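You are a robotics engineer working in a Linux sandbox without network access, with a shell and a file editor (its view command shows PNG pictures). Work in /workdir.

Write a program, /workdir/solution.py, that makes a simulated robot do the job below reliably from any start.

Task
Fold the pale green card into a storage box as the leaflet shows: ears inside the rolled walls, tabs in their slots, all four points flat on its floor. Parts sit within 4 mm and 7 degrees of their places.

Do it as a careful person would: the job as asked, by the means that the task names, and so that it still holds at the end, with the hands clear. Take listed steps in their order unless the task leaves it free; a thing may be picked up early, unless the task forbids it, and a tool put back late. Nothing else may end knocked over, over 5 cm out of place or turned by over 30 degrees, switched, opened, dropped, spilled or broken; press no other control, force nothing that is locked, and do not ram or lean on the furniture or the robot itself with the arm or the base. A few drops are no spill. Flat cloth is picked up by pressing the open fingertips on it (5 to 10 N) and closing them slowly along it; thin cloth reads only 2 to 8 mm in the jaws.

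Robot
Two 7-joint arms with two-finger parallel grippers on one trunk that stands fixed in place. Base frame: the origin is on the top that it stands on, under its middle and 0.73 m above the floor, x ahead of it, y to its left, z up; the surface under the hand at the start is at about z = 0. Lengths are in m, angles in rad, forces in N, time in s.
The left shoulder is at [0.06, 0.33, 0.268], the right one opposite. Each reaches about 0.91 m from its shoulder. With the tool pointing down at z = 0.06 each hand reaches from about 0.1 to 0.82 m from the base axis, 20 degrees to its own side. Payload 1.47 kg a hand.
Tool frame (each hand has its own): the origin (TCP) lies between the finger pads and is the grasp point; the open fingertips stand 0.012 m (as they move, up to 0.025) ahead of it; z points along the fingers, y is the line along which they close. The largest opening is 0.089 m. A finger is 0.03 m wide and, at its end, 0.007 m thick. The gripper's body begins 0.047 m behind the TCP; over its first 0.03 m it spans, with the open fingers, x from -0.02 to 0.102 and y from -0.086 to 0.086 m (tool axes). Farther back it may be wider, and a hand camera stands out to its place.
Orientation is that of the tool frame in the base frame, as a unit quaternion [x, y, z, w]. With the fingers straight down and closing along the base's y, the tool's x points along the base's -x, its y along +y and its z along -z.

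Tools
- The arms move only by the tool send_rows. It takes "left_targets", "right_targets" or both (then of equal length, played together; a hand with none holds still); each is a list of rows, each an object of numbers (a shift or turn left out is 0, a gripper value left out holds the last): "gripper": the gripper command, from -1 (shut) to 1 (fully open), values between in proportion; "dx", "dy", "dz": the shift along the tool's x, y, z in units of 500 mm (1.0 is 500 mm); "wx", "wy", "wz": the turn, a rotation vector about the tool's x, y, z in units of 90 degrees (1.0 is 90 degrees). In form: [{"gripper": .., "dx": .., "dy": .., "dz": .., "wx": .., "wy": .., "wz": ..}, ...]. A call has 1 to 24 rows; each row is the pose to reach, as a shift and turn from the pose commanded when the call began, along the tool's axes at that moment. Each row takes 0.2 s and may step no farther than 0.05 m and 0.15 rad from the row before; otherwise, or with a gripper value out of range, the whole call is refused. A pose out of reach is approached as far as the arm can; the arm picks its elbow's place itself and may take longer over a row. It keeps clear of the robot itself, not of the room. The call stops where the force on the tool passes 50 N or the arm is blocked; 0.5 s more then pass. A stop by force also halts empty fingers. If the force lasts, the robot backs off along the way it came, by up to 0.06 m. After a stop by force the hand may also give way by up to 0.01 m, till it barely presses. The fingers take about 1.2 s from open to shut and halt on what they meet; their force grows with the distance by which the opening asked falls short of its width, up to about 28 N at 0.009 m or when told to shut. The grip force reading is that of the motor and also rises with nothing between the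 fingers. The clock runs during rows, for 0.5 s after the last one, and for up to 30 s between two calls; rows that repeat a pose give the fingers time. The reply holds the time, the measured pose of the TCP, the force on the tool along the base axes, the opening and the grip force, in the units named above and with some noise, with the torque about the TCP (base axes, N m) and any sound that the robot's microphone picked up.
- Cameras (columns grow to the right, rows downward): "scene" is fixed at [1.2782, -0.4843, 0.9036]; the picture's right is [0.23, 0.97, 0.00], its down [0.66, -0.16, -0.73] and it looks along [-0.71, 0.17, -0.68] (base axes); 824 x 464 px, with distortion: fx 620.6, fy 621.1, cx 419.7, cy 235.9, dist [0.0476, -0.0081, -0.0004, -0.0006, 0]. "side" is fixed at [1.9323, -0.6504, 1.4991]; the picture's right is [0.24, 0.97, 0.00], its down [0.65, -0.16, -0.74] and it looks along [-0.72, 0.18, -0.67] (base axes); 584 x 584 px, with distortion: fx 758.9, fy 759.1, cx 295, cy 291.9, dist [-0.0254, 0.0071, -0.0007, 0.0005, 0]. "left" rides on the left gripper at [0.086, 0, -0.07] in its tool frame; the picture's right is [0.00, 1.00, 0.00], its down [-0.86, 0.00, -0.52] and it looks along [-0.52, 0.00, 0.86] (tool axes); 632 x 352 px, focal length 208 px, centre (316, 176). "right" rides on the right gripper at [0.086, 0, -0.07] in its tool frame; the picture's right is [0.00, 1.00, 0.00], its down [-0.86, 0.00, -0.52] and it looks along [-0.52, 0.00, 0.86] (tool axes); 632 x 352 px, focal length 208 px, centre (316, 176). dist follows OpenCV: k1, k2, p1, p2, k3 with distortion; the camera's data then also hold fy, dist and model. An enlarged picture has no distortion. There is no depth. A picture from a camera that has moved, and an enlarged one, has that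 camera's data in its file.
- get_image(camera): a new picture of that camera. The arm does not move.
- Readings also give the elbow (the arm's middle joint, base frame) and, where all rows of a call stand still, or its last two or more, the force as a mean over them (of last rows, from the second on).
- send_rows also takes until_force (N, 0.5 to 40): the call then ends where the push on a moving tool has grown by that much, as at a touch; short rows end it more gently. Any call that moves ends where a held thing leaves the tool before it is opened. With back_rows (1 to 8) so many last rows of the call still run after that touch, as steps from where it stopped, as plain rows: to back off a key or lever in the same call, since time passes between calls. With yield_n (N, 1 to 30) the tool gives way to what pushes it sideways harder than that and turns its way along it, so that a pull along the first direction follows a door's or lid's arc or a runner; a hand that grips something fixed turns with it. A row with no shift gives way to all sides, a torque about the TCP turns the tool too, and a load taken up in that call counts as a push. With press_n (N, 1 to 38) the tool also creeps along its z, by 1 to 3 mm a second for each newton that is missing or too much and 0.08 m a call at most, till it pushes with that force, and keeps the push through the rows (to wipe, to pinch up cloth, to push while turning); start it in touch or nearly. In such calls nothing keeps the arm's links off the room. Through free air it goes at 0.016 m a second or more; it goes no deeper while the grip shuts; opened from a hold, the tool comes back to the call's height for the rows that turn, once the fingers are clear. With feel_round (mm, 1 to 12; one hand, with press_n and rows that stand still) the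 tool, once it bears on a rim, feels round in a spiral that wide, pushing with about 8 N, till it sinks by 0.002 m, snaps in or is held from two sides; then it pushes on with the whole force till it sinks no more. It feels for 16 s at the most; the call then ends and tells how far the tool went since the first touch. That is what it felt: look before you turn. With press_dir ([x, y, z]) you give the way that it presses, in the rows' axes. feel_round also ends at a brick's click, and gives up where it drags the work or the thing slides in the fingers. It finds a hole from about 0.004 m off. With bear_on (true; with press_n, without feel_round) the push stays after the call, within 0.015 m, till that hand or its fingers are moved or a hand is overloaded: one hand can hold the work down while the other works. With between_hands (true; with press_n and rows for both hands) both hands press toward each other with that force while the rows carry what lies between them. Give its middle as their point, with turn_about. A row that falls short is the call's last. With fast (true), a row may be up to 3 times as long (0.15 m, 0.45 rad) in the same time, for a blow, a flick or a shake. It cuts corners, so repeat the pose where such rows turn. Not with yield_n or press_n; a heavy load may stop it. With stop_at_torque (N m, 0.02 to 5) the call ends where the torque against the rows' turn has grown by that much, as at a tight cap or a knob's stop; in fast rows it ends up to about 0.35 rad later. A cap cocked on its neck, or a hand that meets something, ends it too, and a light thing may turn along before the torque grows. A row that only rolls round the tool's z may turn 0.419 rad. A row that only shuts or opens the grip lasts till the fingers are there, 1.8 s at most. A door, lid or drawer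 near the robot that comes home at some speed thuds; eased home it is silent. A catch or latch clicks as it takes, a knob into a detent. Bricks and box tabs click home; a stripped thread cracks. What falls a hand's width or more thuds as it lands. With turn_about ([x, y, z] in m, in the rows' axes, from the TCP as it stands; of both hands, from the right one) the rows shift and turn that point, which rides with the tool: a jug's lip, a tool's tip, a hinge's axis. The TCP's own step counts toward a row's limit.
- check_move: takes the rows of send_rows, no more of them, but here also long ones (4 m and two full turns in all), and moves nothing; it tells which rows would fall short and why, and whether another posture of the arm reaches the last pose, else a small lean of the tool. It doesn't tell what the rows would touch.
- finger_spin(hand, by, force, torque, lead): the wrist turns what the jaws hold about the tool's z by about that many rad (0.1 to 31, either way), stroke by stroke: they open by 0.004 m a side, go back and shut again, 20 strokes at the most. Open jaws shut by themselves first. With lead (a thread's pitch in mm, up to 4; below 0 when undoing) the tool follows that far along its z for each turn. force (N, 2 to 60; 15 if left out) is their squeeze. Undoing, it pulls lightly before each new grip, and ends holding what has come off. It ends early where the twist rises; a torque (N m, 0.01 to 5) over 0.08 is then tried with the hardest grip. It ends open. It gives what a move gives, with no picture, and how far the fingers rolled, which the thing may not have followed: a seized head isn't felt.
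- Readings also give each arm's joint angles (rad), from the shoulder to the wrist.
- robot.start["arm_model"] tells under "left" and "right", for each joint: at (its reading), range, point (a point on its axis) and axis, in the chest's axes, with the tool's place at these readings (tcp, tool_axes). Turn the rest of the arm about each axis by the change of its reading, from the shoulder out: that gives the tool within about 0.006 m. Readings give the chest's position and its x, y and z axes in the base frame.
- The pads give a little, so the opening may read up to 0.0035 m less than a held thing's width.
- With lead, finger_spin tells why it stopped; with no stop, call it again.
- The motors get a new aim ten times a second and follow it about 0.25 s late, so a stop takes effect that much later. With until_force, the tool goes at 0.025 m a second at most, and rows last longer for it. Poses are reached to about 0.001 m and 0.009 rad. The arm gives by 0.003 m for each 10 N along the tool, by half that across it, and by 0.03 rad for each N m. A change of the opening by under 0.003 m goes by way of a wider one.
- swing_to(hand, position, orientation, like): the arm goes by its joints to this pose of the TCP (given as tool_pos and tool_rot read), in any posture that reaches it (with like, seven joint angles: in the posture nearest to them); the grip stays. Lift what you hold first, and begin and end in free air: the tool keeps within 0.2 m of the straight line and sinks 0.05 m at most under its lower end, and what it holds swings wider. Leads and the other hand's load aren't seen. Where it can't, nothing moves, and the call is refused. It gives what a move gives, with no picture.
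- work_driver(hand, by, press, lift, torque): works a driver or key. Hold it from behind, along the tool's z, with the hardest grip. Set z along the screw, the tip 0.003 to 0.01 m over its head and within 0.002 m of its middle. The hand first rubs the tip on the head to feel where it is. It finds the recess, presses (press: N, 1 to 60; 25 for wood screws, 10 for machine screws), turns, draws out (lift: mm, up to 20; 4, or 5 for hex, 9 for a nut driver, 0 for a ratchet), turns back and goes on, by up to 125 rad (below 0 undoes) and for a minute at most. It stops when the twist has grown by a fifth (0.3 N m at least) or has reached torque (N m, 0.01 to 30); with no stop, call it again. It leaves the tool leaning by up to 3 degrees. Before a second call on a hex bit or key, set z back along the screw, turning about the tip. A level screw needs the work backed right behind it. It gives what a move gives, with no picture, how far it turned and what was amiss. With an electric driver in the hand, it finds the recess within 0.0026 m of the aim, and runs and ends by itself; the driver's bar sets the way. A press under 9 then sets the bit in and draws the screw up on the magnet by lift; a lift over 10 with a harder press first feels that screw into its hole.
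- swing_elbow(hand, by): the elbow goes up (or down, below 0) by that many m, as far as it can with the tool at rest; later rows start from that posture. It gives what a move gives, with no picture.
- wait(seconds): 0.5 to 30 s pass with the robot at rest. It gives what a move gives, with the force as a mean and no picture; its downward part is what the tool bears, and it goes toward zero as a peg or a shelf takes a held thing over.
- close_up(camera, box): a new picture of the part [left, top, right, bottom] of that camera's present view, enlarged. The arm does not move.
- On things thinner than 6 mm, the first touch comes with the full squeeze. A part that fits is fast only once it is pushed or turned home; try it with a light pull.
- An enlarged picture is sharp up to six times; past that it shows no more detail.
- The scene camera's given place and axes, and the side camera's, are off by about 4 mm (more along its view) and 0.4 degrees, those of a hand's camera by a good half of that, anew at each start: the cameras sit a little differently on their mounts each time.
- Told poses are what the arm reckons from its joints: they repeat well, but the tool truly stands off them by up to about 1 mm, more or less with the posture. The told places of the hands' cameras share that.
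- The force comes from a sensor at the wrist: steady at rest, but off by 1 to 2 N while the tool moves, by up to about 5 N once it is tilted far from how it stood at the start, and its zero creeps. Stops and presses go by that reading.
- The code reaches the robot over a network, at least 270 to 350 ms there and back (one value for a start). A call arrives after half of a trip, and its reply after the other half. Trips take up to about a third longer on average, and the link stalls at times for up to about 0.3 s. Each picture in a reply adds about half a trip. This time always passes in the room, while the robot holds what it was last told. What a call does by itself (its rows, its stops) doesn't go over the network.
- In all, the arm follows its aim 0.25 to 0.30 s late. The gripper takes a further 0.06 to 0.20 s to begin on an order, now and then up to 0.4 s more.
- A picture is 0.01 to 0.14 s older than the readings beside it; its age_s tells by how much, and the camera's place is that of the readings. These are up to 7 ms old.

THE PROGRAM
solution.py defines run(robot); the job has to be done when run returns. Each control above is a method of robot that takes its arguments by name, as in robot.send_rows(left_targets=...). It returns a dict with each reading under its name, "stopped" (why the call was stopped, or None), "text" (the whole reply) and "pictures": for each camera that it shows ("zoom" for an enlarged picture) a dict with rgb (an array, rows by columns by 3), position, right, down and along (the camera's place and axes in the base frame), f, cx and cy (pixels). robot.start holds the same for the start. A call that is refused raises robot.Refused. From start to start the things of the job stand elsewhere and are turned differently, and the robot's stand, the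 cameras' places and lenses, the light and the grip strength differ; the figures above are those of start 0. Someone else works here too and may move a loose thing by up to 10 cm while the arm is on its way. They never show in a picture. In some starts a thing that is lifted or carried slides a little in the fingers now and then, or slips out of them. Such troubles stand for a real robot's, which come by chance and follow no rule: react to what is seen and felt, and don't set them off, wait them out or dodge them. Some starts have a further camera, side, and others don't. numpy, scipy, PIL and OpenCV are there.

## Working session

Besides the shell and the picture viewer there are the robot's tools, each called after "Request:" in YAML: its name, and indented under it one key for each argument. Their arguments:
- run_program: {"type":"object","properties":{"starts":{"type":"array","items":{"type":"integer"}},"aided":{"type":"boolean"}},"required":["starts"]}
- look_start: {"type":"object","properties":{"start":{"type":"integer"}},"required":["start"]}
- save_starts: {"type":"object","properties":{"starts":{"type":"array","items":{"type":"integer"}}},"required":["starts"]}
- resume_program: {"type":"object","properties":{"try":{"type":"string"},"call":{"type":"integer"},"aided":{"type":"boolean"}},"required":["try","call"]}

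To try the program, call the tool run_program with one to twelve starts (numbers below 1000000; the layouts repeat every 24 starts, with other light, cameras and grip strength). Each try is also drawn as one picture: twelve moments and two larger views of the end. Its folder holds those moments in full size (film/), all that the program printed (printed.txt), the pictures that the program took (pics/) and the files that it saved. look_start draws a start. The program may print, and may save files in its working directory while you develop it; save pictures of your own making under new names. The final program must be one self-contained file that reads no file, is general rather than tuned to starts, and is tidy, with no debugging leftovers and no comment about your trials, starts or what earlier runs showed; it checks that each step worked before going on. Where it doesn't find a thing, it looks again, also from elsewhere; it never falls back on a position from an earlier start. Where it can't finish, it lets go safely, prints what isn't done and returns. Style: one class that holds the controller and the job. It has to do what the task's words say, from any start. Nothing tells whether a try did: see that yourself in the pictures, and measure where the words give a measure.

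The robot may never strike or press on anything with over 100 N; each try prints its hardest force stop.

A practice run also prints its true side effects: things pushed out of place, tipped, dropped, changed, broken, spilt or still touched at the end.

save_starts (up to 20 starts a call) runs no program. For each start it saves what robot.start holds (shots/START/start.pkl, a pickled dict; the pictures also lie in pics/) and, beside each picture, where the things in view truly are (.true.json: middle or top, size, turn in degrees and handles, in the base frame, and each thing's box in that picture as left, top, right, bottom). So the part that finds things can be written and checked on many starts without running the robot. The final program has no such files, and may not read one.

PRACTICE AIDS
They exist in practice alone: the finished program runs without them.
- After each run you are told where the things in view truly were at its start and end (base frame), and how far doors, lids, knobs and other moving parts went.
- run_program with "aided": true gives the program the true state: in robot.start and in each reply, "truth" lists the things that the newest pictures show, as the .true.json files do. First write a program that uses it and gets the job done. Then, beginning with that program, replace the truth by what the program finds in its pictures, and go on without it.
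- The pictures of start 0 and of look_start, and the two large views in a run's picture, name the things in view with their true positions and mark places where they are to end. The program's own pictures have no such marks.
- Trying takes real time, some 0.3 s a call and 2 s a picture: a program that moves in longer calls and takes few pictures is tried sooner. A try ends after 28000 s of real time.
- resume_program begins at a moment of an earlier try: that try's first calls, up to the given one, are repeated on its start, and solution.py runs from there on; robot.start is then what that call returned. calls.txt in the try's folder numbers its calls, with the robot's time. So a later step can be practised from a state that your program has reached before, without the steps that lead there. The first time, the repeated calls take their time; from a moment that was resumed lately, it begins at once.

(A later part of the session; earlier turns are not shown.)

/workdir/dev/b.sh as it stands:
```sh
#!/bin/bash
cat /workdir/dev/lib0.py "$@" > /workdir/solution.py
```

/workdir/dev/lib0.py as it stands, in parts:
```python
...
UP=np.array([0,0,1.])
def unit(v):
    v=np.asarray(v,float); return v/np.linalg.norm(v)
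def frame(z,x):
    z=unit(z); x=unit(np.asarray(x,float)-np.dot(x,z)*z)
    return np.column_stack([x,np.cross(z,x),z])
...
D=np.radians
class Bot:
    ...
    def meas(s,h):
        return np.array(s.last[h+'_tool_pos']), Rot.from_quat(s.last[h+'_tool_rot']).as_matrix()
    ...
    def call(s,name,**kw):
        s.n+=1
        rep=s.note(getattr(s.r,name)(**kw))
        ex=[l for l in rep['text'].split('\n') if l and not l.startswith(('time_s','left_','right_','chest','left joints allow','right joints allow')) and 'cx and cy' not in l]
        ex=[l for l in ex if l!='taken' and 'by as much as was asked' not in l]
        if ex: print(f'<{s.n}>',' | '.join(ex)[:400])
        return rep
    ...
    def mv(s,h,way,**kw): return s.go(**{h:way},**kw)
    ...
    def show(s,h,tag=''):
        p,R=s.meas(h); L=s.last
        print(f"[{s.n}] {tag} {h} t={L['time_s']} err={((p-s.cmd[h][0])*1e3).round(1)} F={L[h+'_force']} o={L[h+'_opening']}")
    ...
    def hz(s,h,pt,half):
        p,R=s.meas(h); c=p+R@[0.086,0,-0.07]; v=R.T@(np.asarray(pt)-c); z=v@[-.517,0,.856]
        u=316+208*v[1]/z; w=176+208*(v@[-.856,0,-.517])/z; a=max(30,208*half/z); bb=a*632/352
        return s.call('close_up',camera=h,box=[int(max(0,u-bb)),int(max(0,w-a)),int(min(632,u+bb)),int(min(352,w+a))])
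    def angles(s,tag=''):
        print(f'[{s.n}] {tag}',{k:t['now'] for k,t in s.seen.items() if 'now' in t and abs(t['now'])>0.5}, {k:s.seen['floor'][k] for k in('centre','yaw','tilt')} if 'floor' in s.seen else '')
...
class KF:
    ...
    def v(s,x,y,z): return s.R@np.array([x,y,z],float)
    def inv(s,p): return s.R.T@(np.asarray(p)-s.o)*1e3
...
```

```bash
cd /workdir; cut -c1-260 runs/041_start1/printed.txt | head -40
```

```text
OFF right 0.0046195237849804465 [-1.059, 0.213, 1.932, 2.431, 0.225, 0.122, -2.14]
<3> left hand out of reach, approached as far as the arm can: row 12 (row 12: the arm would meet the other arm; short by 0.006 m and 0.157 rad)
OFF left 0.06629958661364559 [-1.944, -1.449, 1.176, 2.585, 1.173, 1.674, 3.058]
[-1.944, -1.449, 1.176, 2.585, 1.173, 1.674, 3.058]
[4]  left t=195.4 err=[0.  0.  0.1] F=[0.2, 0.1, 0.2] o=0.0
<5> left hand out of reach, approached as far as the arm can: row 1 (row 1: the arm would meet the other arm; short by 0.007 m and 0.122 rad)
OFF left 0.09917403379800994 [-1.944, -1.449, 1.176, 2.585, 1.171, 1.672, 3.056]
[5]  left t=196.5 err=[0. 0. 0.] F=[0.1, 0.0, 0.4] o=0.0
[-1.944, -1.449, 1.176, 2.585, 1.171, 1.672, 3.056]
<7> left hand out of reach, approached as far as the arm can: row 1 (row 1: the arm would meet the other arm; short by 0.035 m and 0.07 rad)
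OFF left 0.1075058326701482 [-1.953, -1.47, 1.176, 2.581, 1.182, 1.691, 3.061]
[9] moved {'left rim': 92.7, 'left far ear': 60.6, 'left inner wall': 86.5, 'left wall': 86.8, 'left point': -85.4, 'left near ear': 0.7} {'centre': [0.397, 0.443, 0.01], 'yaw': -96.0, 'tilt': 0}
[0.3974 0.4434 0.009 ] 174.49895776192255
[-1.606, -1.456, 0.681, 3.005, 0.677, 1.559, 1.524]
[12]  right t=211.9 err=[-1.  1.  0.] F=[0.7, 0.5, 0.7] o=0.0
[13]  right t=213.6 err=[0. 0. 0.] F=[-1.6, -3.3, 7.0] o=0.0
dz 0.10000000000000286
[18] curl {'front point': 29.5, 'left point': -85.3, 'left inner wall': 86.5, 'left wall': 86.7, 'left rim': 92.7, 'front inner wall': 5.2, 'left near ear': 0.6, 'left far ear': 60.5} {'centre': [0.4, 0.444, 0.01], 'yaw': -95.0, 'tilt': 0}
   F [ 3.3 -0.5  1.3] 0.0
[0.319, -1.588, -1.489, 3.033, -1.496, 1.6, 1.689]
[23] pinch {'front point': 81.9, 'front inner wall': 3.0, 'front rim': 2.8, 'left point': -85.1, 'left inner wall': 86.6, 'front wall': 1.5, 'left wall': 86.6, 'left rim': 92.6, 'left near ear': 0.6} {'centre': [0.4, 0.444, 0.01], 'yaw': -95.0, 'tilt': 0}
   F [-4.8  0.5  0.3] 0.0019
d 5.041360134997848
[26] 65 {'front point': 26.9, 'front inner wall': 16.1, 'left point': -85.1, 'front rim': 44.3, 'left inner wall': 86.6, 'left wall': 86.5, 'front wall': 2.6, 'left rim': 92.6, 'left far ear': 60.5} {'centre': [0.4, 0.444, 0.01], 'yaw': -95.0, 'tilt': 0}
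   F [ 2.4 -0.8  1.4] 0.0019
OFF left 0.005393923598683362 [0.717, -1.52, -1.274, 2.84, -1.279, 1.611, 1.901]
[28] snap {'front point': 8.7, 'front inner wall': 59.9, 'left point': -85.1, 'front rim': 21.6, 'left inner wall': 86.6, 'left far ear': 60.5, 'left wall': 86.5, 'left rim': 92.6} {'centre': [0.4, 0.444, 0.01], 'yaw': -96.0, 'tilt': 0}
   F [ 4.4  2.2 16.4] 0.0019
[30] B {'front point': -15.6, 'front inner wall': 101.6, 'left point': -85.0, 'left far ear': 60.5, 'front rim': 3.3, 'left inner wall': 86.6, 'left wall': 86.5, 'left rim': 92.6} {'centre': [0.4, 0.444, 0.01], 'yaw': -96.0, 'tilt': 0}
   F [-3.2  1.7 17.4] 0.0019
OFF left 0.0044026933532713124 [0.812, -1.497, -1.3, 2.791, -1.299, 1.592, 1.944]
[32] up52 {'front point': -15.5, 'front inner wall': 88.0, 'left point': -85.0, 'left far ear': 60.5, 'front rim': 17.3, 'left inner wall': 86.6, 'left wall': 86.5, 'left rim': 92.6} {'centre': [0.4, 0.444, 0.01], 'yaw': -96.0, 'tilt': 0}
   F [ 0.  -1.5  4.3] 0.0019
[34] up60 {'front point': -19.1, 'front inner wall': 72.6, 'left point': -85.0, 'front rim': 25.3, 'left far ear': 60.5, 'front wall': 11.3, 'left inner wall': 86.6, 'left wall': 86.5, 'left rim': 92.6} {'centre': [0.4, 0.444, 0.01], 'yaw': -95.0, 'tilt': 0}
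   F [ 1.  -2.2 -0.6] 0.0019
[36] up70 {'front point': -26.2, 'front inner wall': 68.5, 'left point': -78.7, 'front rim': 25.8, 'left far ear': 62.5, 'front wall': 22.3, 'left inner wall': 87.9, 'left wall': 80.9, 'left rim': 91.3} {'centre': [0.4, 0.444, 0.01], 'yaw': -95.0, 'tilt': 0}
   F [ 1.3 -0.3 -0.7] 0.0019
[38] up80 {'front point': -37.1, 'front inner wall': 70.6, 'back wall': 1.9, 'right far ear': 1.8, 'left point': -77.4, 'front rim': 30.6, 'left far ear': 63.1, 'front wall': 24.7, 'left inner wall': 88.1, 'left wall': 79.8, 'left near ear': 0.6} {'centre': [0
   F [ 4.5 -2.1 -4.3] 0.0019
[40] up90 {'front point': -46.1, 'front inner wall': 65.7, 'back wall': 0.8, 'left point': -66.6, 'right far ear': 1.4, 'front rim': 29.1, 'front wall': 41.8, 'left far ear': 60.5, 'left inner wall': 78.1, 'left wall': 54.7, 'left near ear': 0.6} {'centre': [0
```

View /workdir/runs/041_start1/film.png

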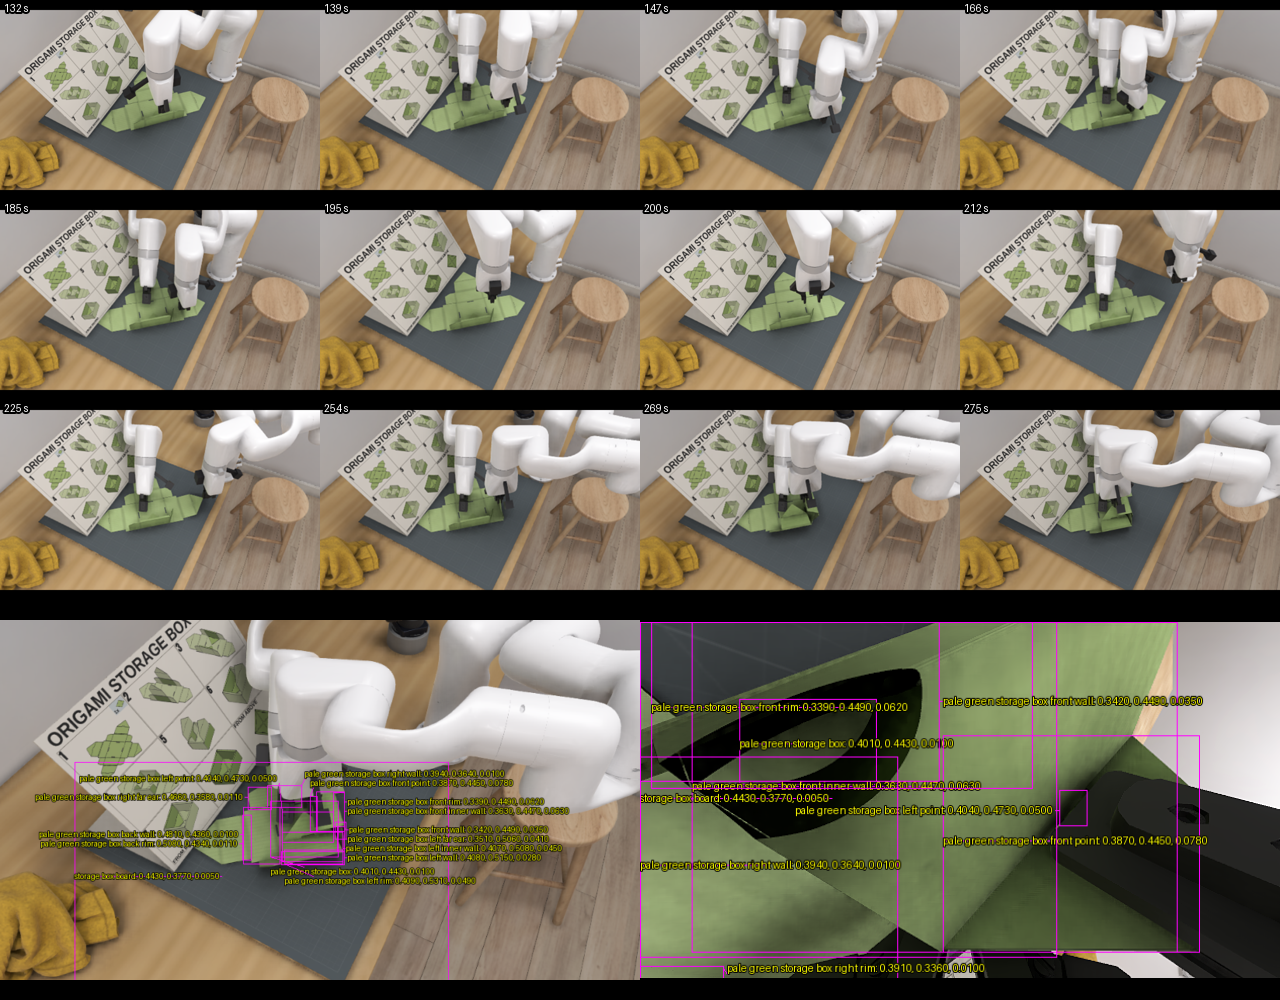

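```bash
cd /workdir
cat > dev/e29.py <<'EOF'
def run(robot):
    b=Bot(robot); W,H='left','right'
    K=KF([0.385,0.436],D(89))
    def fin(y,z,s=1,x=70):
        R=frame(-UP,K.v(0,-1,0))
        return K.p(x,s*(y+15),z)+UP*0.0244,R
    def look(tag,s=1):
        b.hz(W,K.p(70,s*45,10),0.07); b.angles(tag); print('   F',(K.R.T@np.array(b.last[W+'_force'])).round(1),b.last[W+'_joint angles'])
    p,R=b.cmd[W]; print(b.last[W+'_joint angles'])
    b.mv(W,[(*fin(100,90),-1),fin(100,90),fin(100,6)])
    b.mv(W,[fin(100,-5)],until_force=1.5,step=0.001)
    dz=(b.cmd[W][0]-fin(100,0)[0])[2]*1e3; print('dz',dz)
    b.mv(W,[fin(97.5,dz+3)]+[fin(97.5,dz-0.3)]*4+[fin(91,dz-0.3)]*3,step=0.002); look('catch')
    b.mv(W,[fin(y,dz+z) for y,z in ((90.8,2),(90.5,5),(89.3,10),(86.5,15))],step=0.004); look('15')
    b.mv(W,[fin(y,dz+z) for y,z in ((82,19),(75,22),(65,24),(54,25))],step=0.005); look('90')
    def over(t,rad=28): return fin(52.5+rad*np.cos(D(t))+np.sin(D(t)),dz+1+rad*np.sin(D(t))-np.cos(D(t)))
    for t in (120,135,145,155):
        b.mv(W,[over(t-15),over(t-8)]+[over(t)]*15,step=0.005); look(t)
        b.mv(W,[over(t-15),over(90),fin(85,30)]+[fin(85,30)]*5,step=0.008); look('set')
    b.call('wait',seconds=20); look('later')
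EOF
dev/b.sh dev/e29.py
```

```text
(no output)
```

Request:
resume_program:
  try: "012_start1"
  call: 8
  aided: true

```text
start 1: the program ran to its end; ended at 101 s after 30 calls; force stops 0; side effects: storage is still touched; picture: runs/042_start1/film.png
truly, at the start (base frame, m): pale green storage box middle [0.385, 0.436, 0.01], turned -91.0 degrees; pale green storage box left wall middle [0.386, 0.516, 0.01], turned to -0.0 degrees (shut 90.0, open 0.0); pale green storage box left rim middle [0.386, 0.543, 0.01], turned to -0.0 degrees (shut 90.0, open 0.0); pale green storage box left near ear middle [0.458, 0.514, 0.01], turned to -0.0 degrees (shut 90.0, open 0.0); pale green storage box left inner wall middle [0.387, 0.569, 0.01], turned to -0.0 degrees (shut 90.0, open 0.0); pale green storage box back wall middle [0.465, 0.435, 0.01], turned to -0.0 degrees (shut 90.0, open 0.0); pale green storage box left far ear middle [0.314, 0.516, 0.01], turned to -0.0 degrees (shut 90.0, open 0.0); pale green storage box back rim middle [0.492, 0.434, 0.01], turned to -0.0 degrees (shut 90.0, open 0.0); pale green storage box left point middle [0.387, 0.61, 0.01], turned to -0.0 degrees (shut -90.0, open 0.0); pale green storage box front wall middle [0.305, 0.437, 0.01], turned to -0.0 degrees (shut 90.0, open 0.0); pale green storage box back inner wall middle [0.519, 0.434, 0.01], turned to -0.0 degrees (shut 90.0, open 0.0); storage box board middle [0.442, 0.377, 0.005], turned -136.0 degrees; pale green storage box front rim middle [0.277, 0.437, 0.01], turned to -0.0 degrees (shut 90.0, open 0.0); pale green storage box right wall middle [0.384, 0.356, 0.01], turned to -0.0 degrees (shut 90.0, open 0.0); pale green storage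 box right far ear middle [0.456, 0.355, 0.01], turned to -0.0 degrees (shut 90.0, open 0.0); pale green storage box front inner wall middle [0.251, 0.438, 0.01], turned to -0.0 degrees (shut 90.0, open 0.0)
truly, at the end (base frame, m): pale green storage box middle [0.386, 0.436, 0.01], turned -91.0 degrees; pale green storage box right wall middle [0.384, 0.356, 0.01], turned to 0.0 degrees (shut 90.0, open 0.0); pale green storage box left far ear middle [0.316, 0.518, 0.01], turned to 0.4 degrees (shut 90.0, open 0.0); pale green storage box right rim middle [0.383, 0.329, 0.01], turned to -0.0 degrees (shut 90.0, open 0.0); storage box board middle [0.442, 0.377, 0.005], turned -136.0 degrees; pale green storage box right near ear middle [0.312, 0.359, 0.01], turned to 0.0 degrees (shut 90.0, open 0.0); pale green storage box right far ear middle [0.456, 0.355, 0.01], turned to 0.0 degrees (shut 90.0, open 0.0); pale green storage box front rim middle [0.279, 0.439, 0.01], turned to -0.0 degrees (shut 90.0, open 0.0); pale green storage box right inner wall middle [0.383, 0.303, 0.01], turned to -0.0 degrees (shut 90.0, open 0.0); pale green storage box front wall middle [0.306, 0.438, 0.01], turned to 0.0 degrees (shut 90.0, open 0.0); pale green storage box front inner wall middle [0.252, 0.44, 0.01], turned to -0.0 degrees (shut 90.0, open 0.0); pale green storage box back wall middle [0.466, 0.434, 0.01], turned to 0.0 degrees (shut 90.0, open 0.0); pale green storage box front point middle [0.212, 0.441, 0.01], turned to 0.0 degrees (shut -90.0, open 0.0); pale green storage box left wall middle [0.388, 0.516, 0.01], turned to -0.0 degrees (shut 90.0, open 0.0); pale green storage box left rim middle [0.389, 0.544, 0.01], turned to 0.0 degrees (shut 90.0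, open 0.0); pale green storage box back rim middle [0.493, 0.434, 0.01], turned to -0.0 degrees (shut 90.0, open 0.0)
truly, parts that move: pale green storage box left wall turns from 90 (shut) to 0 (open) degrees: -0 at the start, -0 to -0 on the way, -0 at the end; pale green storage box left rim turns from 90 (shut) to 0 (open) degrees: -0 at the start, -0 to -0 on the way, 0 at the end; pale green storage box left near ear turns from 90 (shut) to 0 (open) degrees: -0 at the start, -0 to -0 on the way, -0 at the end; pale green storage box left inner wall turns from 90 (shut) to 0 (open) degrees: -0 at the start, -0 to -0 on the way, -0 at the end; pale green storage box back wall turns from 90 (shut) to 0 (open) degrees: -0 at the start, -0 to -0 on the way, 0 at the end; pale green storage box left far ear turns from 90 (shut) to 0 (open) degrees: -0 at the start, -0 to 0.4 on the way, 0.4 at the end; pale green storage box back rim turns from 90 (shut) to 0 (open) degrees: -0 at the start, -0 to -0 on the way, -0 at the end; pale green storage box left point turns from -90 (shut) to 0 (open) degrees: -0 at the start, -0 to -0 on the way, -0 at the end
[-0.944, -0.012, 0.194, 2.185, 0.059, 1.019, 2.339]
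dz 0.0
[5] catch {} {'centre': [0.385, 0.436, 0.01], 'yaw': -91.0, 'tilt': 0}
   F [1.  3.  0.7] [-0.55, -0.171, -0.148, 2.909, -0.072, 0.405, -0.646]
[7] 15 {} {'centre': [0.386, 0.436, 0.01], 'yaw': -92.0, 'tilt': 0}
   F [ 0.3  0.4 -0.4] [-0.545, -0.223, -0.14, 2.894, -0.073, 0.471, -0.635]
[9] 90 {} {'centre': [0.386, 0.436, 0.01], 'yaw': -91.0, 'tilt': 0}
   F [0.1 0.3 0.1] [-0.503, -0.176, -0.106, 2.801, -0.042, 0.517, -0.59]
[11] 120 {} {'centre': [0.386, 0.436, 0.01], 'yaw': -91.0, 'tilt': 0}
   F [ 0.1  0.5 -0.1] [-0.487, -0.136, -0.094, 2.761, -0.03, 0.518, -0.572]
[13] set {} {'centre': [0.386, 0.436, 0.01], 'yaw': -91.0, 'tilt': 0}
   F [-0.1  0.3  0.1] [-0.539, -0.279, -0.143, 2.882, -0.08, 0.541, -0.627]
[16] 135 {} {'centre': [0.386, 0.436, 0.01], 'yaw': -91.0, 'tilt': 0}
   F [-0.1  0.6  0. ] [-0.473, -0.106, -0.098, 2.747, -0.026, 0.503, -0.565]
[18] set {} {'centre': [0.386, 0.436, 0.01], 'yaw': -91.0, 'tilt': 0}
   F [ 0.2  0.3 -0.3] [-0.532, -0.281, -0.148, 2.882, -0.084, 0.541, -0.621]
[21] 145 {} {'centre': [0.386, 0.436, 0.01], 'yaw': -91.0, 'tilt': 0}
   F [-0.   0.3  0.2] [-0.461, -0.084, -0.101, 2.737, -0.023, 0.49, -0.562]
[23] set {} {'centre': [0.386, 0.436, 0.01], 'yaw': -91.0, 'tilt': 0}
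   F [-0.1  0.3  0. ] [-0.525, -0.281, -0.157, 2.882, -0.087, 0.541, -0.62]
[26] 155 {} {'centre': [0.386, 0.436, 0.01], 'yaw': -91.0, 'tilt': 0}
   F [-0.1  0.2  0.1] [-0.45, -0.065, -0.108, 2.733, -0.019, 0.473, -0.56]
[28] set {} {'centre': [0.386, 0.436, 0.01], 'yaw': -91.0, 'tilt': 0}
   F [0.1 0.1 0.1] [-0.518, -0.283, -0.166, 2.882, -0.093, 0.543, -0.616]
[30] later {} {'centre': [0.386, 0.436, 0.01], 'yaw': -91.0, 'tilt': 0}
   F [-0.1  0.1  0. ] [-0.518, -0.283, -0.166, 2.882, -0.093, 0.543, -0.616]
```

```bash
cd /workdir; cat > dev/e29.py <<'EOF'
def run(robot):
    b=Bot(robot); W,H='left','right'
    K=KF([0.385,0.436],D(89))
    def fin(y,z,s=1,x=70):
        R=frame(-UP,K.v(0,-1,0))
        return K.p(x,s*(y+15),z)+UP*0.0244,R
    def look(tag,s=1,y=60,half=0.05):
        b.hz(W,K.p(70,s*y,10),half); b.angles(tag); p,R=b.meas(W); print('   F',(K.R.T@np.array(b.last[W+'_force'])).round(1),(K.inv(p+R@[0.015,0,0.0244])).round(1))
    RH=b.cmd[H][1]
    b.mv(H,[b.cmd[H]]*4,press_n=14,press_dir=list(map(float,RH.T@-UP)),bear_on=True); b.show(H)
    b.mv(W,[(*fin(100,90),-1),fin(100,90),fin(100,6)])
    b.mv(W,[fin(100,-5)],until_force=1.5,step=0.001)
    dz=(b.cmd[W][0]-fin(100,0)[0])[2]*1e3; print('dz',dz)
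    b.mv(W,[fin(97.5,dz+3)]+[fin(97.5,dz-0.3)]*4+[fin(90.5,dz-0.3)]*3,step=0.002); look('catch',y=85)
    for y,z in ((90.3,2),(90,4),(89.5,7),(88.5,10),(86,14)):
        b.mv(W,[fin(y,dz+z)],step=0.004); look(z,y=85)
    b.mv(W,[fin(y,dz+z) for y,z in ((82,19),(75,22),(65,24),(54,25))],step=0.005); look('90')
    if b.seen.get('left far ear',{'now':0})['now']<30: return
    def over(t,rad=28): return fin(52.5+rad*np.cos(D(t))+np.sin(D(t)),dz+1+rad*np.sin(D(t))-np.cos(D(t)))
    for t in (120,135,145,155):
        b.mv(W,[over(t-15),over(t-8)]+[over(t)]*15,step=0.005); look(t,y=40)
        b.mv(W,[over(t-15),over(90),fin(85,30)]+[fin(85,30)]*5,step=0.008); look('set')
    b.call('wait',seconds=20); look('later')
EOF
dev/b.sh dev/e29.py
```

```text
(no output)
```

Request:
resume_program:
  try: "012_start1"
  call: 8
  aided: true

```text
start 1: the program ran to its end; ended at 44 s after 18 calls; force stops 0; side effects: storage is still touched; picture: runs/043_start1/film.png
truly, at the start (base frame, m): pale green storage box middle [0.385, 0.436, 0.01], turned -91.0 degrees; pale green storage box left wall middle [0.386, 0.516, 0.01], turned to -0.0 degrees (shut 90.0, open 0.0); pale green storage box left rim middle [0.386, 0.543, 0.01], turned to -0.0 degrees (shut 90.0, open 0.0); pale green storage box left near ear middle [0.458, 0.514, 0.01], turned to -0.0 degrees (shut 90.0, open 0.0); pale green storage box left inner wall middle [0.387, 0.569, 0.01], turned to -0.0 degrees (shut 90.0, open 0.0); pale green storage box back wall middle [0.465, 0.435, 0.01], turned to -0.0 degrees (shut 90.0, open 0.0); pale green storage box left far ear middle [0.314, 0.516, 0.01], turned to -0.0 degrees (shut 90.0, open 0.0); pale green storage box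 back rim middle [0.492, 0.434, 0.01], turned to -0.0 degrees (shut 90.0, open 0.0); pale green storage box left point middle [0.387, 0.61, 0.01], turned to -0.0 degrees (shut -90.0, open 0.0); pale green storage box front wall middle [0.305, 0.437, 0.01], turned to -0.0 degrees (shut 90.0, open 0.0); pale green storage box back inner wall middle [0.519, 0.434, 0.01], turned to -0.0 degrees (shut 90.0, open 0.0); storage box board middle [0.442, 0.377, 0.005], turned -136.0 degrees; pale green storage box front rim middle [0.277, 0.437, 0.01], turned to -0.0 degrees (shut 90.0, open 0.0); pale green storage box right wall middle [0.384, 0.356, 0.01], turned to -0.0 degrees (shut 90.0, open 0.0); pale green storage box right far ear middle [0.456, 0.355, 0.01], turned to -0.0 degrees (shut 90.0, open 0.0); pale green storage box front inner wall middle [0.251, 0.438, 0.01], turned to -0.0 degrees (shut 90.0, open 0.0)
truly, at the end (base frame, m): pale green storage box middle [0.388, 0.437, 0.01], turned -92.0 degrees; pale green storage box right wall middle [0.384, 0.357, 0.01], turned to 0.1 degrees (shut 90.0, open 0.0); pale green storage box left far ear middle [0.319, 0.519, 0.012], turned to 5.0 degrees (shut 90.0, open 0.0); pale green storage box right rim middle [0.383, 0.329, 0.01], turned to -0.0 degrees (shut 90.0, open 0.0); storage box board middle [0.442, 0.377, 0.005], turned -136.0 degrees; pale green storage box right near ear middle [0.312, 0.361, 0.01], turned to 0.0 degrees (shut 90.0, open 0.0); pale green storage box front wall middle [0.308, 0.44, 0.01], turned to 0.0 degrees (shut 90.0, open 0.0); pale green storage box right far ear middle [0.456, 0.354, 0.01], turned to 0.0 degrees (shut 90.0, open 0.0); pale green storage box right inner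 wall middle [0.382, 0.303, 0.01], turned to -0.0 degrees (shut 90.0, open 0.0); pale green storage box left wall middle [0.391, 0.517, 0.01], turned to 0.3 degrees (shut 90.0, open 0.0); pale green storage box front rim middle [0.28, 0.442, 0.01], turned to -0.0 degrees (shut 90.0, open 0.0); pale green storage box left rim middle [0.392, 0.544, 0.01], turned to -0.0 degrees (shut 90.0, open 0.0); pale green storage box back wall middle [0.468, 0.433, 0.01], turned to 0.1 degrees (shut 90.0, open 0.0); pale green storage box front inner wall middle [0.254, 0.443, 0.01], turned to -0.0 degrees (shut 90.0, open 0.0); pale green storage box left inner wall middle [0.394, 0.57, 0.01], turned to -0.0 degrees (shut 90.0, open 0.0); pale green storage box back rim middle [0.495, 0.432, 0.01], turned to -0.0 degrees (shut 90.0, open 0.0)
truly, parts that move: pale green storage box left wall turns from 90 (shut) to 0 (open) degrees: -0 at the start, -0 to 0.9 on the way, 0.3 at the end; pale green storage box left rim turns from 90 (shut) to 0 (open) degrees: -0 at the start, -0 to -0 on the way, -0 at the end; pale green storage box left near ear turns from 90 (shut) to 0 (open) degrees: -0 at the start, -0 to -0 on the way, -0 at the end; pale green storage box left inner wall turns from 90 (shut) to 0 (open) degrees: -0 at the start, -0 to -0 on the way, -0 at the end; pale green storage box back wall turns from 90 (shut) to 0 (open) degrees: -0 at the start, -0 to 0.1 on the way, 0.1 at the end; pale green storage box left far ear turns from 90 (shut) to 0 (open) degrees: -0 at the start, -0 to 18.6 on the way, 5 at the end; pale green storage box back rim turns from 90 (shut) to 0 (open) degrees: -0 at the start, -0 to -0 on the way, -0 at the end; pale green storage box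 left point turns from -90 (shut) to 0 (open) degrees: -0 at the start, -0 to -0 on the way, -0 at the end
[1]  right t=18.4 err=[0. 0. 0.] F=[-3.2, -6.8, 13.4] o=0.0
dz -0.09999999999999593
[6] catch {} {'centre': [0.385, 0.437, 0.01], 'yaw': -91.0, 'tilt': 0}
   F [0.1 5.9 4. ] [69.6 92.6 -0.3]
[8] 2 {'left far ear': 2.1} {'centre': [0.385, 0.437, 0.01], 'yaw': -91.0, 'tilt': 0}
   F [ 1.7  4.  -0.1] [70.1 92.2  1.3]
[10] 4 {'left far ear': 4.0} {'centre': [0.386, 0.437, 0.01], 'yaw': -91.0, 'tilt': 0}
   F [2.  4.3 0. ] [69.7 91.9  2.7]
[12] 7 {'left far ear': 9.4} {'centre': [0.386, 0.437, 0.01], 'yaw': -91.0, 'tilt': 0}
   F [1.1 4.  0.1] [69.8 91.   6.6]
[14] 10 {'left far ear': 12.7} {'centre': [0.386, 0.437, 0.01], 'yaw': -91.0, 'tilt': 0}
   F [ 0.1  4.  -0.3] [69.7 90.6  8.9]
[16] 14 {'left far ear': 18.6, 'left wall': 0.9} {'centre': [0.386, 0.437, 0.01], 'yaw': -92.0, 'tilt': 0}
   F [2.  6.  0.8] [70.  88.6 12.9]
[18] 90 {'left far ear': 5.0} {'centre': [0.388, 0.437, 0.01], 'yaw': -92.0, 'tilt': 0}
   F [ 0.1  0.5 -0.1] [69.7 54.2 24.9]
```

```bash
cd /workdir; cat > dev/e29.py <<'EOF'
def run(robot):
    b=Bot(robot); W,H='left','right'
    K=KF([0.385,0.436],D(89))
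    def fin(y,z,s=1,x=70):
        R=frame(-UP,K.v(0,-1,0))
        return K.p(x,s*(y+15),z)+UP*0.0244,R
    def look(tag,s=1,y=60,half=0.05):
        b.hz(W,K.p(70,s*y,10),half); b.angles(tag); p,R=b.meas(W); print('   F',(K.R.T@np.array(b.last[W+'_force'])).round(1),(K.inv(p+R@[0.015,0,0.0244])).round(1))
    RH=b.cmd[H][1]; az=unit(-RH[:,2]*[1,1,0])
    b.mv(H,[b.cmd[H]]*4,press_n=12,press_dir=list(map(float,RH.T@unit(-UP+az*np.tan(D(35))))),bear_on=True); b.show(H)
    b.mv(W,[(*fin(100,90),-1),fin(100,90),fin(100,6)])
    b.mv(W,[fin(100,-5)],until_force=1.5,step=0.001)
    dz=(b.cmd[W][0]-fin(100,0)[0])[2]*1e3; print('dz',dz)
    b.mv(W,[fin(96,dz+3)]+[fin(96,dz-0.1)]*4); look('near',y=85)
    b.mv(W,[fin(88,dz-0.1)],until_force=2.5,step=0.0006); y0=K.inv(b.cmd[W][0])[1]-15; print('y0',y0); look('catch',y=85)
    def arc(t,lag,bite): t=D(t); return fin(y0-40+40*np.cos(t)+np.sin(t)-bite,dz+max(0,1+40*np.sin(t)-np.cos(t)-lag))
    b.mv(W,[arc(t,0,0.7+t/40) for t in (0,3,6,10,14,18,22,26,26,26)],step=0.004); look('26',y=85)
    b.mv(W,[fin(y0+3,dz+15),fin(y0+3,dz+1),fin(y0+1,dz+0.5),fin(y0+1,dz+0.5)],step=0.006); look('set',y=85)
    b.mv(W,[arc(t,4,0.7+t/40) for t in (6,6,12,18,25,32)],step=0.004); look('32',y=85)
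    b.mv(W,[fin(y,dz+z) for y,z in ((81,20.5),(76,23),(68,24.5),(54,25))],step=0.005); look('90')
    b.show(H)
    if b.seen.get('left far ear',{'now':0})['now']<30: return
    def over(t,rad=28): return fin(52.5+rad*np.cos(D(t))+np.sin(D(t)),dz+1+rad*np.sin(D(t))-np.cos(D(t)))
    for t in (120,135,145,155):
        b.mv(W,[over(t-15),over(t-8)]+[over(t)]*15,step=0.005); look(t,y=40)
        b.mv(W,[over(t-15),over(90),fin(85,30)]+[fin(85,30)]*5,step=0.008); look('set')
    b.call('wait',seconds=20); look('later')
EOF
dev/b.sh dev/e29.py
```

```text
(no output)
```

Request:
resume_program:
  try: "012_start1"
  call: 8
  aided: true

```text
start 1: the program ran to its end; ended at 45 s after 16 calls; force stops 0; side effects: storage is still touched; picture: runs/044_start1/film.png
truly, at the start (base frame, m): pale green storage box middle [0.385, 0.436, 0.01], turned -91.0 degrees; pale green storage box left wall middle [0.386, 0.516, 0.01], turned to -0.0 degrees (shut 90.0, open 0.0); pale green storage box left rim middle [0.386, 0.543, 0.01], turned to -0.0 degrees (shut 90.0, open 0.0); pale green storage box left near ear middle [0.458, 0.514, 0.01], turned to -0.0 degrees (shut 90.0, open 0.0); pale green storage box left inner wall middle [0.387, 0.569, 0.01], turned to -0.0 degrees (shut 90.0, open 0.0); pale green storage box back wall middle [0.465, 0.435, 0.01], turned to -0.0 degrees (shut 90.0, open 0.0); pale green storage box left far ear middle [0.314, 0.516, 0.01], turned to -0.0 degrees (shut 90.0, open 0.0); pale green storage box back rim middle [0.492, 0.434, 0.01], turned to -0.0 degrees (shut 90.0, open 0.0); pale green storage box left point middle [0.387, 0.61, 0.01], turned to -0.0 degrees (shut -90.0, open 0.0); pale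 green storage box front wall middle [0.305, 0.437, 0.01], turned to -0.0 degrees (shut 90.0, open 0.0); pale green storage box back inner wall middle [0.519, 0.434, 0.01], turned to -0.0 degrees (shut 90.0, open 0.0); storage box board middle [0.442, 0.377, 0.005], turned -136.0 degrees; pale green storage box front rim middle [0.277, 0.437, 0.01], turned to -0.0 degrees (shut 90.0, open 0.0); pale green storage box right wall middle [0.384, 0.356, 0.01], turned to -0.0 degrees (shut 90.0, open 0.0); pale green storage box right far ear middle [0.456, 0.355, 0.01], turned to -0.0 degrees (shut 90.0, open 0.0); pale green storage box front inner wall middle [0.251, 0.438, 0.01], turned to -0.0 degrees (shut 90.0, open 0.0)
truly, at the end (base frame, m): pale green storage box middle [0.385, 0.435, 0.01], turned -91.0 degrees; pale green storage box right wall middle [0.383, 0.355, 0.01], turned to 0.0 degrees (shut 90.0, open 0.0); pale green storage box left far ear middle [0.314, 0.515, 0.01], turned to 0.0 degrees (shut 90.0, open 0.0); pale green storage box right rim middle [0.383, 0.328, 0.01], turned to -0.0 degrees (shut 90.0, open 0.0); storage box board middle [0.442, 0.377, 0.005], turned -136.0 degrees; pale green storage box right near ear middle [0.312, 0.357, 0.01], turned to 0.0 degrees (shut 90.0, open 0.0); pale green storage box left wall middle [0.386, 0.515, 0.01], turned to -0.0 degrees (shut 90.0, open 0.0); pale green storage box right far ear middle [0.455, 0.355, 0.01], turned to 0.0 degrees (shut 90.0, open 0.0); pale green storage box front wall middle [0.304, 0.436, 0.01], turned to 0.0 degrees (shut 90.0, open 0.0); pale green storage box right inner wall middle [0.383, 0.301, 0.01], turned to -0.0 degrees (shut 90.0, open 0.0); pale green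 storage box left rim middle [0.386, 0.543, 0.01], turned to -0.0 degrees (shut 90.0, open 0.0); pale green storage box front rim middle [0.277, 0.437, 0.01], turned to -0.0 degrees (shut 90.0, open 0.0); pale green storage box back wall middle [0.465, 0.434, 0.01], turned to 0.0 degrees (shut 90.0, open 0.0); pale green storage box left inner wall middle [0.386, 0.569, 0.01], turned to 0.0 degrees (shut 90.0, open 0.0); pale green storage box front inner wall middle [0.251, 0.437, 0.01], turned to -0.0 degrees (shut 90.0, open 0.0); pale green storage box back rim middle [0.492, 0.434, 0.01], turned to -0.0 degrees (shut 90.0, open 0.0)
truly, parts that move: pale green storage box left wall turns from 90 (shut) to 0 (open) degrees: -0 at the start, -0 to -0 on the way, -0 at the end; pale green storage box left rim turns from 90 (shut) to 0 (open) degrees: -0 at the start, -0 to -0 on the way, -0 at the end; pale green storage box left near ear turns from 90 (shut) to 0 (open) degrees: -0 at the start, -0 to -0 on the way, -0 at the end; pale green storage box left inner wall turns from 90 (shut) to 0 (open) degrees: -0 at the start, -0 to -0 on the way, 0 at the end; pale green storage box back wall turns from 90 (shut) to 0 (open) degrees: -0 at the start, -0 to -0 on the way, 0 at the end; pale green storage box left far ear turns from 90 (shut) to 0 (open) degrees: -0 at the start, -0 to -0 on the way, 0 at the end; pale green storage box back rim turns from 90 (shut) to 0 (open) degrees: -0 at the start, -0 to -0 on the way, -0 at the end; pale green storage box left point turns from -90 (shut) to 0 (open) degrees: -0 at the start, -0 to -0 on the way, -0 at the end
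[1]  right t=18.4 err=[0. 0. 0.] F=[0.9, 3.2, 9.9] o=0.0
dz -0.1999999999999988
[6] near {} {'centre': [0.385, 0.435, 0.01], 'yaw': -91.0, 'tilt': 0}
   F [0.2 0.2 0.1] [70.  96.4  0.1]
y0 95.73640540182178
[8] catch {} {'centre': [0.385, 0.435, 0.01], 'yaw': -91.0, 'tilt': 0}
   F [ 0.3  0.6 -0.1] [69.9 95.9 -0.1]
[10] 26 {} {'centre': [0.385, 0.435, 0.01], 'yaw': -91.0, 'tilt': 0}
   F [-0.   0.3 -0.1] [69.9 91.6 17.5]
[12] set {} {'centre': [0.385, 0.435, 0.01], 'yaw': -91.0, 'tilt': 0}
   F [-0.1  0.6 -0.2] [69.6 96.9  0. ]
[14] 32 {} {'centre': [0.385, 0.435, 0.01], 'yaw': -91.0, 'tilt': 0}
   F [ 0.2  0.4 -0.2] [69.2 88.7 17.4]
[16] 90 {} {'centre': [0.385, 0.435, 0.01], 'yaw': -91.0, 'tilt': 0}
   F [-0.1  0.3 -0.3] [69.9 54.3 24.9]
[16]  right t=44.6 err=[-0.3 -0.8  0.1] F=[0.9, 3.1, 11.2] o=0.0
```

```bash
cd /workdir; python3 - <<'EOF'
s=open('dev/e29.py').read()
s=s.replace("np.tan(D(35))","np.tan(D(22))")
s=s.replace("""    b.mv(W,[fin(88,dz-0.1)],until_force=2.5,step=0.0006); y0=K.inv(b.cmd[W][0])[1]-15; print('y0',y0); look('catch',y=85)
""","""    F0=np.array(b.last[W+'_force']); y0=93.5
    for _ in range(7):
        b.mv(W,[fin(y0,dz-0.1)]*3,step=0.002); f=(np.array(b.last[W+'_force'])-F0)@K.v(0,1,0); print(y0,round(f,1))
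        if f>2.3: break
        y0-=0.8
    y0+=0.4*f; look('catch',y=85)
""").replace("0.7+t/40","1.4+t/40")
open('dev/e29.py','w').write(s)
EOF
dev/b.sh dev/e29.py
```

```text
(no output)
```

Request:
resume_program:
  try: "012_start1"
  call: 8
  aided: true

```text
start 1: the program ran to its end; ended at 112 s after 39 calls; force stops 0; side effects: storage is still touched; picture: runs/045_start1/film.png
truly, at the start (base frame, m): pale green storage box middle [0.385, 0.436, 0.01], turned -91.0 degrees; pale green storage box left wall middle [0.386, 0.516, 0.01], turned to -0.0 degrees (shut 90.0, open 0.0); pale green storage box left rim middle [0.386, 0.543, 0.01], turned to -0.0 degrees (shut 90.0, open 0.0); pale green storage box left near ear middle [0.458, 0.514, 0.01], turned to -0.0 degrees (shut 90.0, open 0.0); pale green storage box left inner wall middle [0.387, 0.569, 0.01], turned to -0.0 degrees (shut 90.0, open 0.0); pale green storage box back wall middle [0.465, 0.435, 0.01], turned to -0.0 degrees (shut 90.0, open 0.0); pale green storage box left far ear middle [0.314, 0.516, 0.01], turned to -0.0 degrees (shut 90.0, open 0.0); pale green storage box back rim middle [0.492, 0.434, 0.01], turned to -0.0 degrees (shut 90.0, open 0.0); pale green storage box left point middle [0.387, 0.61, 0.01], turned to -0.0 degrees (shut -90.0, open 0.0); pale green storage box front wall middle [0.305, 0.437, 0.01], turned to -0.0 degrees (shut 90.0, open 0.0); pale green storage box back inner wall middle [0.519, 0.434, 0.01], turned to -0.0 degrees (shut 90.0, open 0.0); storage box board middle [0.442, 0.377, 0.005], turned -136.0 degrees; pale green storage box front rim middle [0.277, 0.437, 0.01], turned to -0.0 degrees (shut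 90.0, open 0.0); pale green storage box right wall middle [0.384, 0.356, 0.01], turned to -0.0 degrees (shut 90.0, open 0.0); pale green storage box right far ear middle [0.456, 0.355, 0.01], turned to -0.0 degrees (shut 90.0, open 0.0); pale green storage box front inner wall middle [0.251, 0.438, 0.01], turned to -0.0 degrees (shut 90.0, open 0.0)
truly, at the end (base frame, m): pale green storage box middle [0.386, 0.436, 0.01], turned -91.0 degrees; pale green storage box right wall middle [0.384, 0.356, 0.01], turned to 0.0 degrees (shut 90.0, open 0.0); pale green storage box left far ear middle [0.335, 0.517, 0.029], turned to 90.9 degrees (shut 90.0, open 0.0); pale green storage box right rim middle [0.384, 0.329, 0.01], turned to -0.0 degrees (shut 90.0, open 0.0); storage box board middle [0.442, 0.377, 0.005], turned -136.0 degrees; pale green storage box right near ear middle [0.312, 0.358, 0.01], turned to 0.0 degrees (shut 90.0, open 0.0); pale green storage box right far ear middle [0.456, 0.355, 0.01], turned to 0.0 degrees (shut 90.0, open 0.0); pale green storage box right inner wall middle [0.383, 0.303, 0.01], turned to -0.0 degrees (shut 90.0, open 0.0); pale green storage box front rim middle [0.278, 0.438, 0.01], turned to -0.0 degrees (shut 90.0, open 0.0); pale green storage box front wall middle [0.305, 0.438, 0.01], turned to 0.0 degrees (shut 90.0, open 0.0); pale green storage box front inner wall middle [0.252, 0.439, 0.01], turned to -0.0 degrees (shut 90.0, open 0.0); pale green storage box back wall middle [0.466, 0.435, 0.01], turned to 0.0 degrees (shut 90.0, open 0.0); pale green storage box front point middle [0.212, 0.44, 0.01], turned to -0.0 degrees (shut -90.0, open 0.0); pale green storage box left wall middle [0.387, 0.516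, 0.01], turned to -0.0 degrees (shut 90.0, open 0.0); pale green storage box left rim middle [0.388, 0.544, 0.01], turned to 0.0 degrees (shut 90.0, open 0.0); pale green storage box back rim middle [0.493, 0.434, 0.01], turned to -0.0 degrees (shut 90.0, open 0.0)
truly, parts that move: pale green storage box left wall turns from 90 (shut) to 0 (open) degrees: -0 at the start, -0 to 0.3 on the way, -0 at the end; pale green storage box left rim turns from 90 (shut) to 0 (open) degrees: -0 at the start, -0 to -0 on the way, 0 at the end; pale green storage box left near ear turns from 90 (shut) to 0 (open) degrees: -0 at the start, -0 to -0 on the way, -0 at the end; pale green storage box left inner wall turns from 90 (shut) to 0 (open) degrees: -0 at the start, -0 to -0 on the way, -0 at the end; pale green storage box back wall turns from 90 (shut) to 0 (open) degrees: -0 at the start, -0 to -0 on the way, 0 at the end; pale green storage box left far ear turns from 90 (shut) to 0 (open) degrees: -0 at the start, -0 to 154 on the way, 90.9 at the end; pale green storage box back rim turns from 90 (shut) to 0 (open) degrees: -0 at the start, -0 to -0 on the way, -0 at the end; pale green storage box left point turns from -90 (shut) to 0 (open) degrees: -0 at the start, -0 to -0 on the way, -0 at the end
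[1]  right t=18.4 err=[0. 0. 0.] F=[-1.3, -2.2, 11.9] o=0.0
dz -0.1999999999999988
[6] near {} {'centre': [0.385, 0.436, 0.01], 'yaw': -91.0, 'tilt': 0}
   F [0.3 0.4 0.3] [70.1 96.1 -0.1]
93.5 -0.0
92.7 0.7
91.9 3.5
[10] catch {} {'centre': [0.385, 0.436, 0.01], 'yaw': -91.0, 'tilt': 0}
   F [0.9 3.9 2.4] [69.9 93.1 -0.1]
[12] 26 {'left far ear': 24.5} {'centre': [0.385, 0.436, 0.01], 'yaw': -91.0, 'tilt': 0}
   F [0.4 5.  0.8] [69.8 88.9 16.8]
[14] set {'left far ear': 7.1} {'centre': [0.385, 0.436, 0.01], 'yaw': -91.0, 'tilt': 0}
   F [0.2 0.4 0.3] [69.7 94.1 -0. ]
[16] 32 {'left far ear': 34.1} {'centre': [0.385, 0.436, 0.01], 'yaw': -91.0, 'tilt': 0}
   F [1.  3.4 0.7] [70.3 86.  17.8]
[18] 90 {'left far ear': 88.7} {'centre': [0.385, 0.436, 0.01], 'yaw': -91.0, 'tilt': 0}
   F [ 0.3  0.8 -0.4] [69.9 54.3 25.3]
[18]  right t=47.8 err=[0.4 0.  0. ] F=[-0.6, -1.2, 13.1] o=0.0
[20] 120 {'left far ear': 119.2} {'centre': [0.385, 0.436, 0.01], 'yaw': -91.0, 'tilt': 0}
   F [0.1 1.2 0. ] [69.7 39.6 25.5]
[22] set {'left far ear': 66.8} {'centre': [0.385, 0.436, 0.01], 'yaw': -91.0, 'tilt': 0}
   F [ 0.1  0.1 -0.2] [69.4 85.  29.6]
[25] 135 {'left far ear': 134.6} {'centre': [0.386, 0.436, 0.01], 'yaw': -91.0, 'tilt': 0}
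   F [0.1 0.6 0.6] [69.7 33.5 21.3]
[27] set {'left far ear': 77.8} {'centre': [0.386, 0.436, 0.01], 'yaw': -91.0, 'tilt': 0}
   F [-0.   0.3  0. ] [69.6 84.8 29.6]
[30] 145 {'left far ear': 144.6} {'centre': [0.386, 0.436, 0.01], 'yaw': -91.0, 'tilt': 0}
   F [0.1 0.4 0.7] [70.2 30.1 17.6]
[32] set {'left far ear': 84.9} {'centre': [0.386, 0.436, 0.01], 'yaw': -91.0, 'tilt': 0}
   F [0.2 0.  0.1] [69.3 85.  29.8]
[35] 155 {'left far ear': 154.0} {'centre': [0.386, 0.436, 0.01], 'yaw': -91.0, 'tilt': 0}
   F [0.2 0.3 0.8] [69.5 27.8 13.8]
[37] set {'left far ear': 90.9} {'centre': [0.386, 0.436, 0.01], 'yaw': -91.0, 'tilt': 0}
   F [ 0.2  0.2 -0.1] [69.6 85.1 30. ]
[39] later {'left far ear': 90.9} {'centre': [0.386, 0.436, 0.01], 'yaw': -91.0, 'tilt': 0}
   F [0.2 0.1 0. ] [69.6 85.1 30. ]
```

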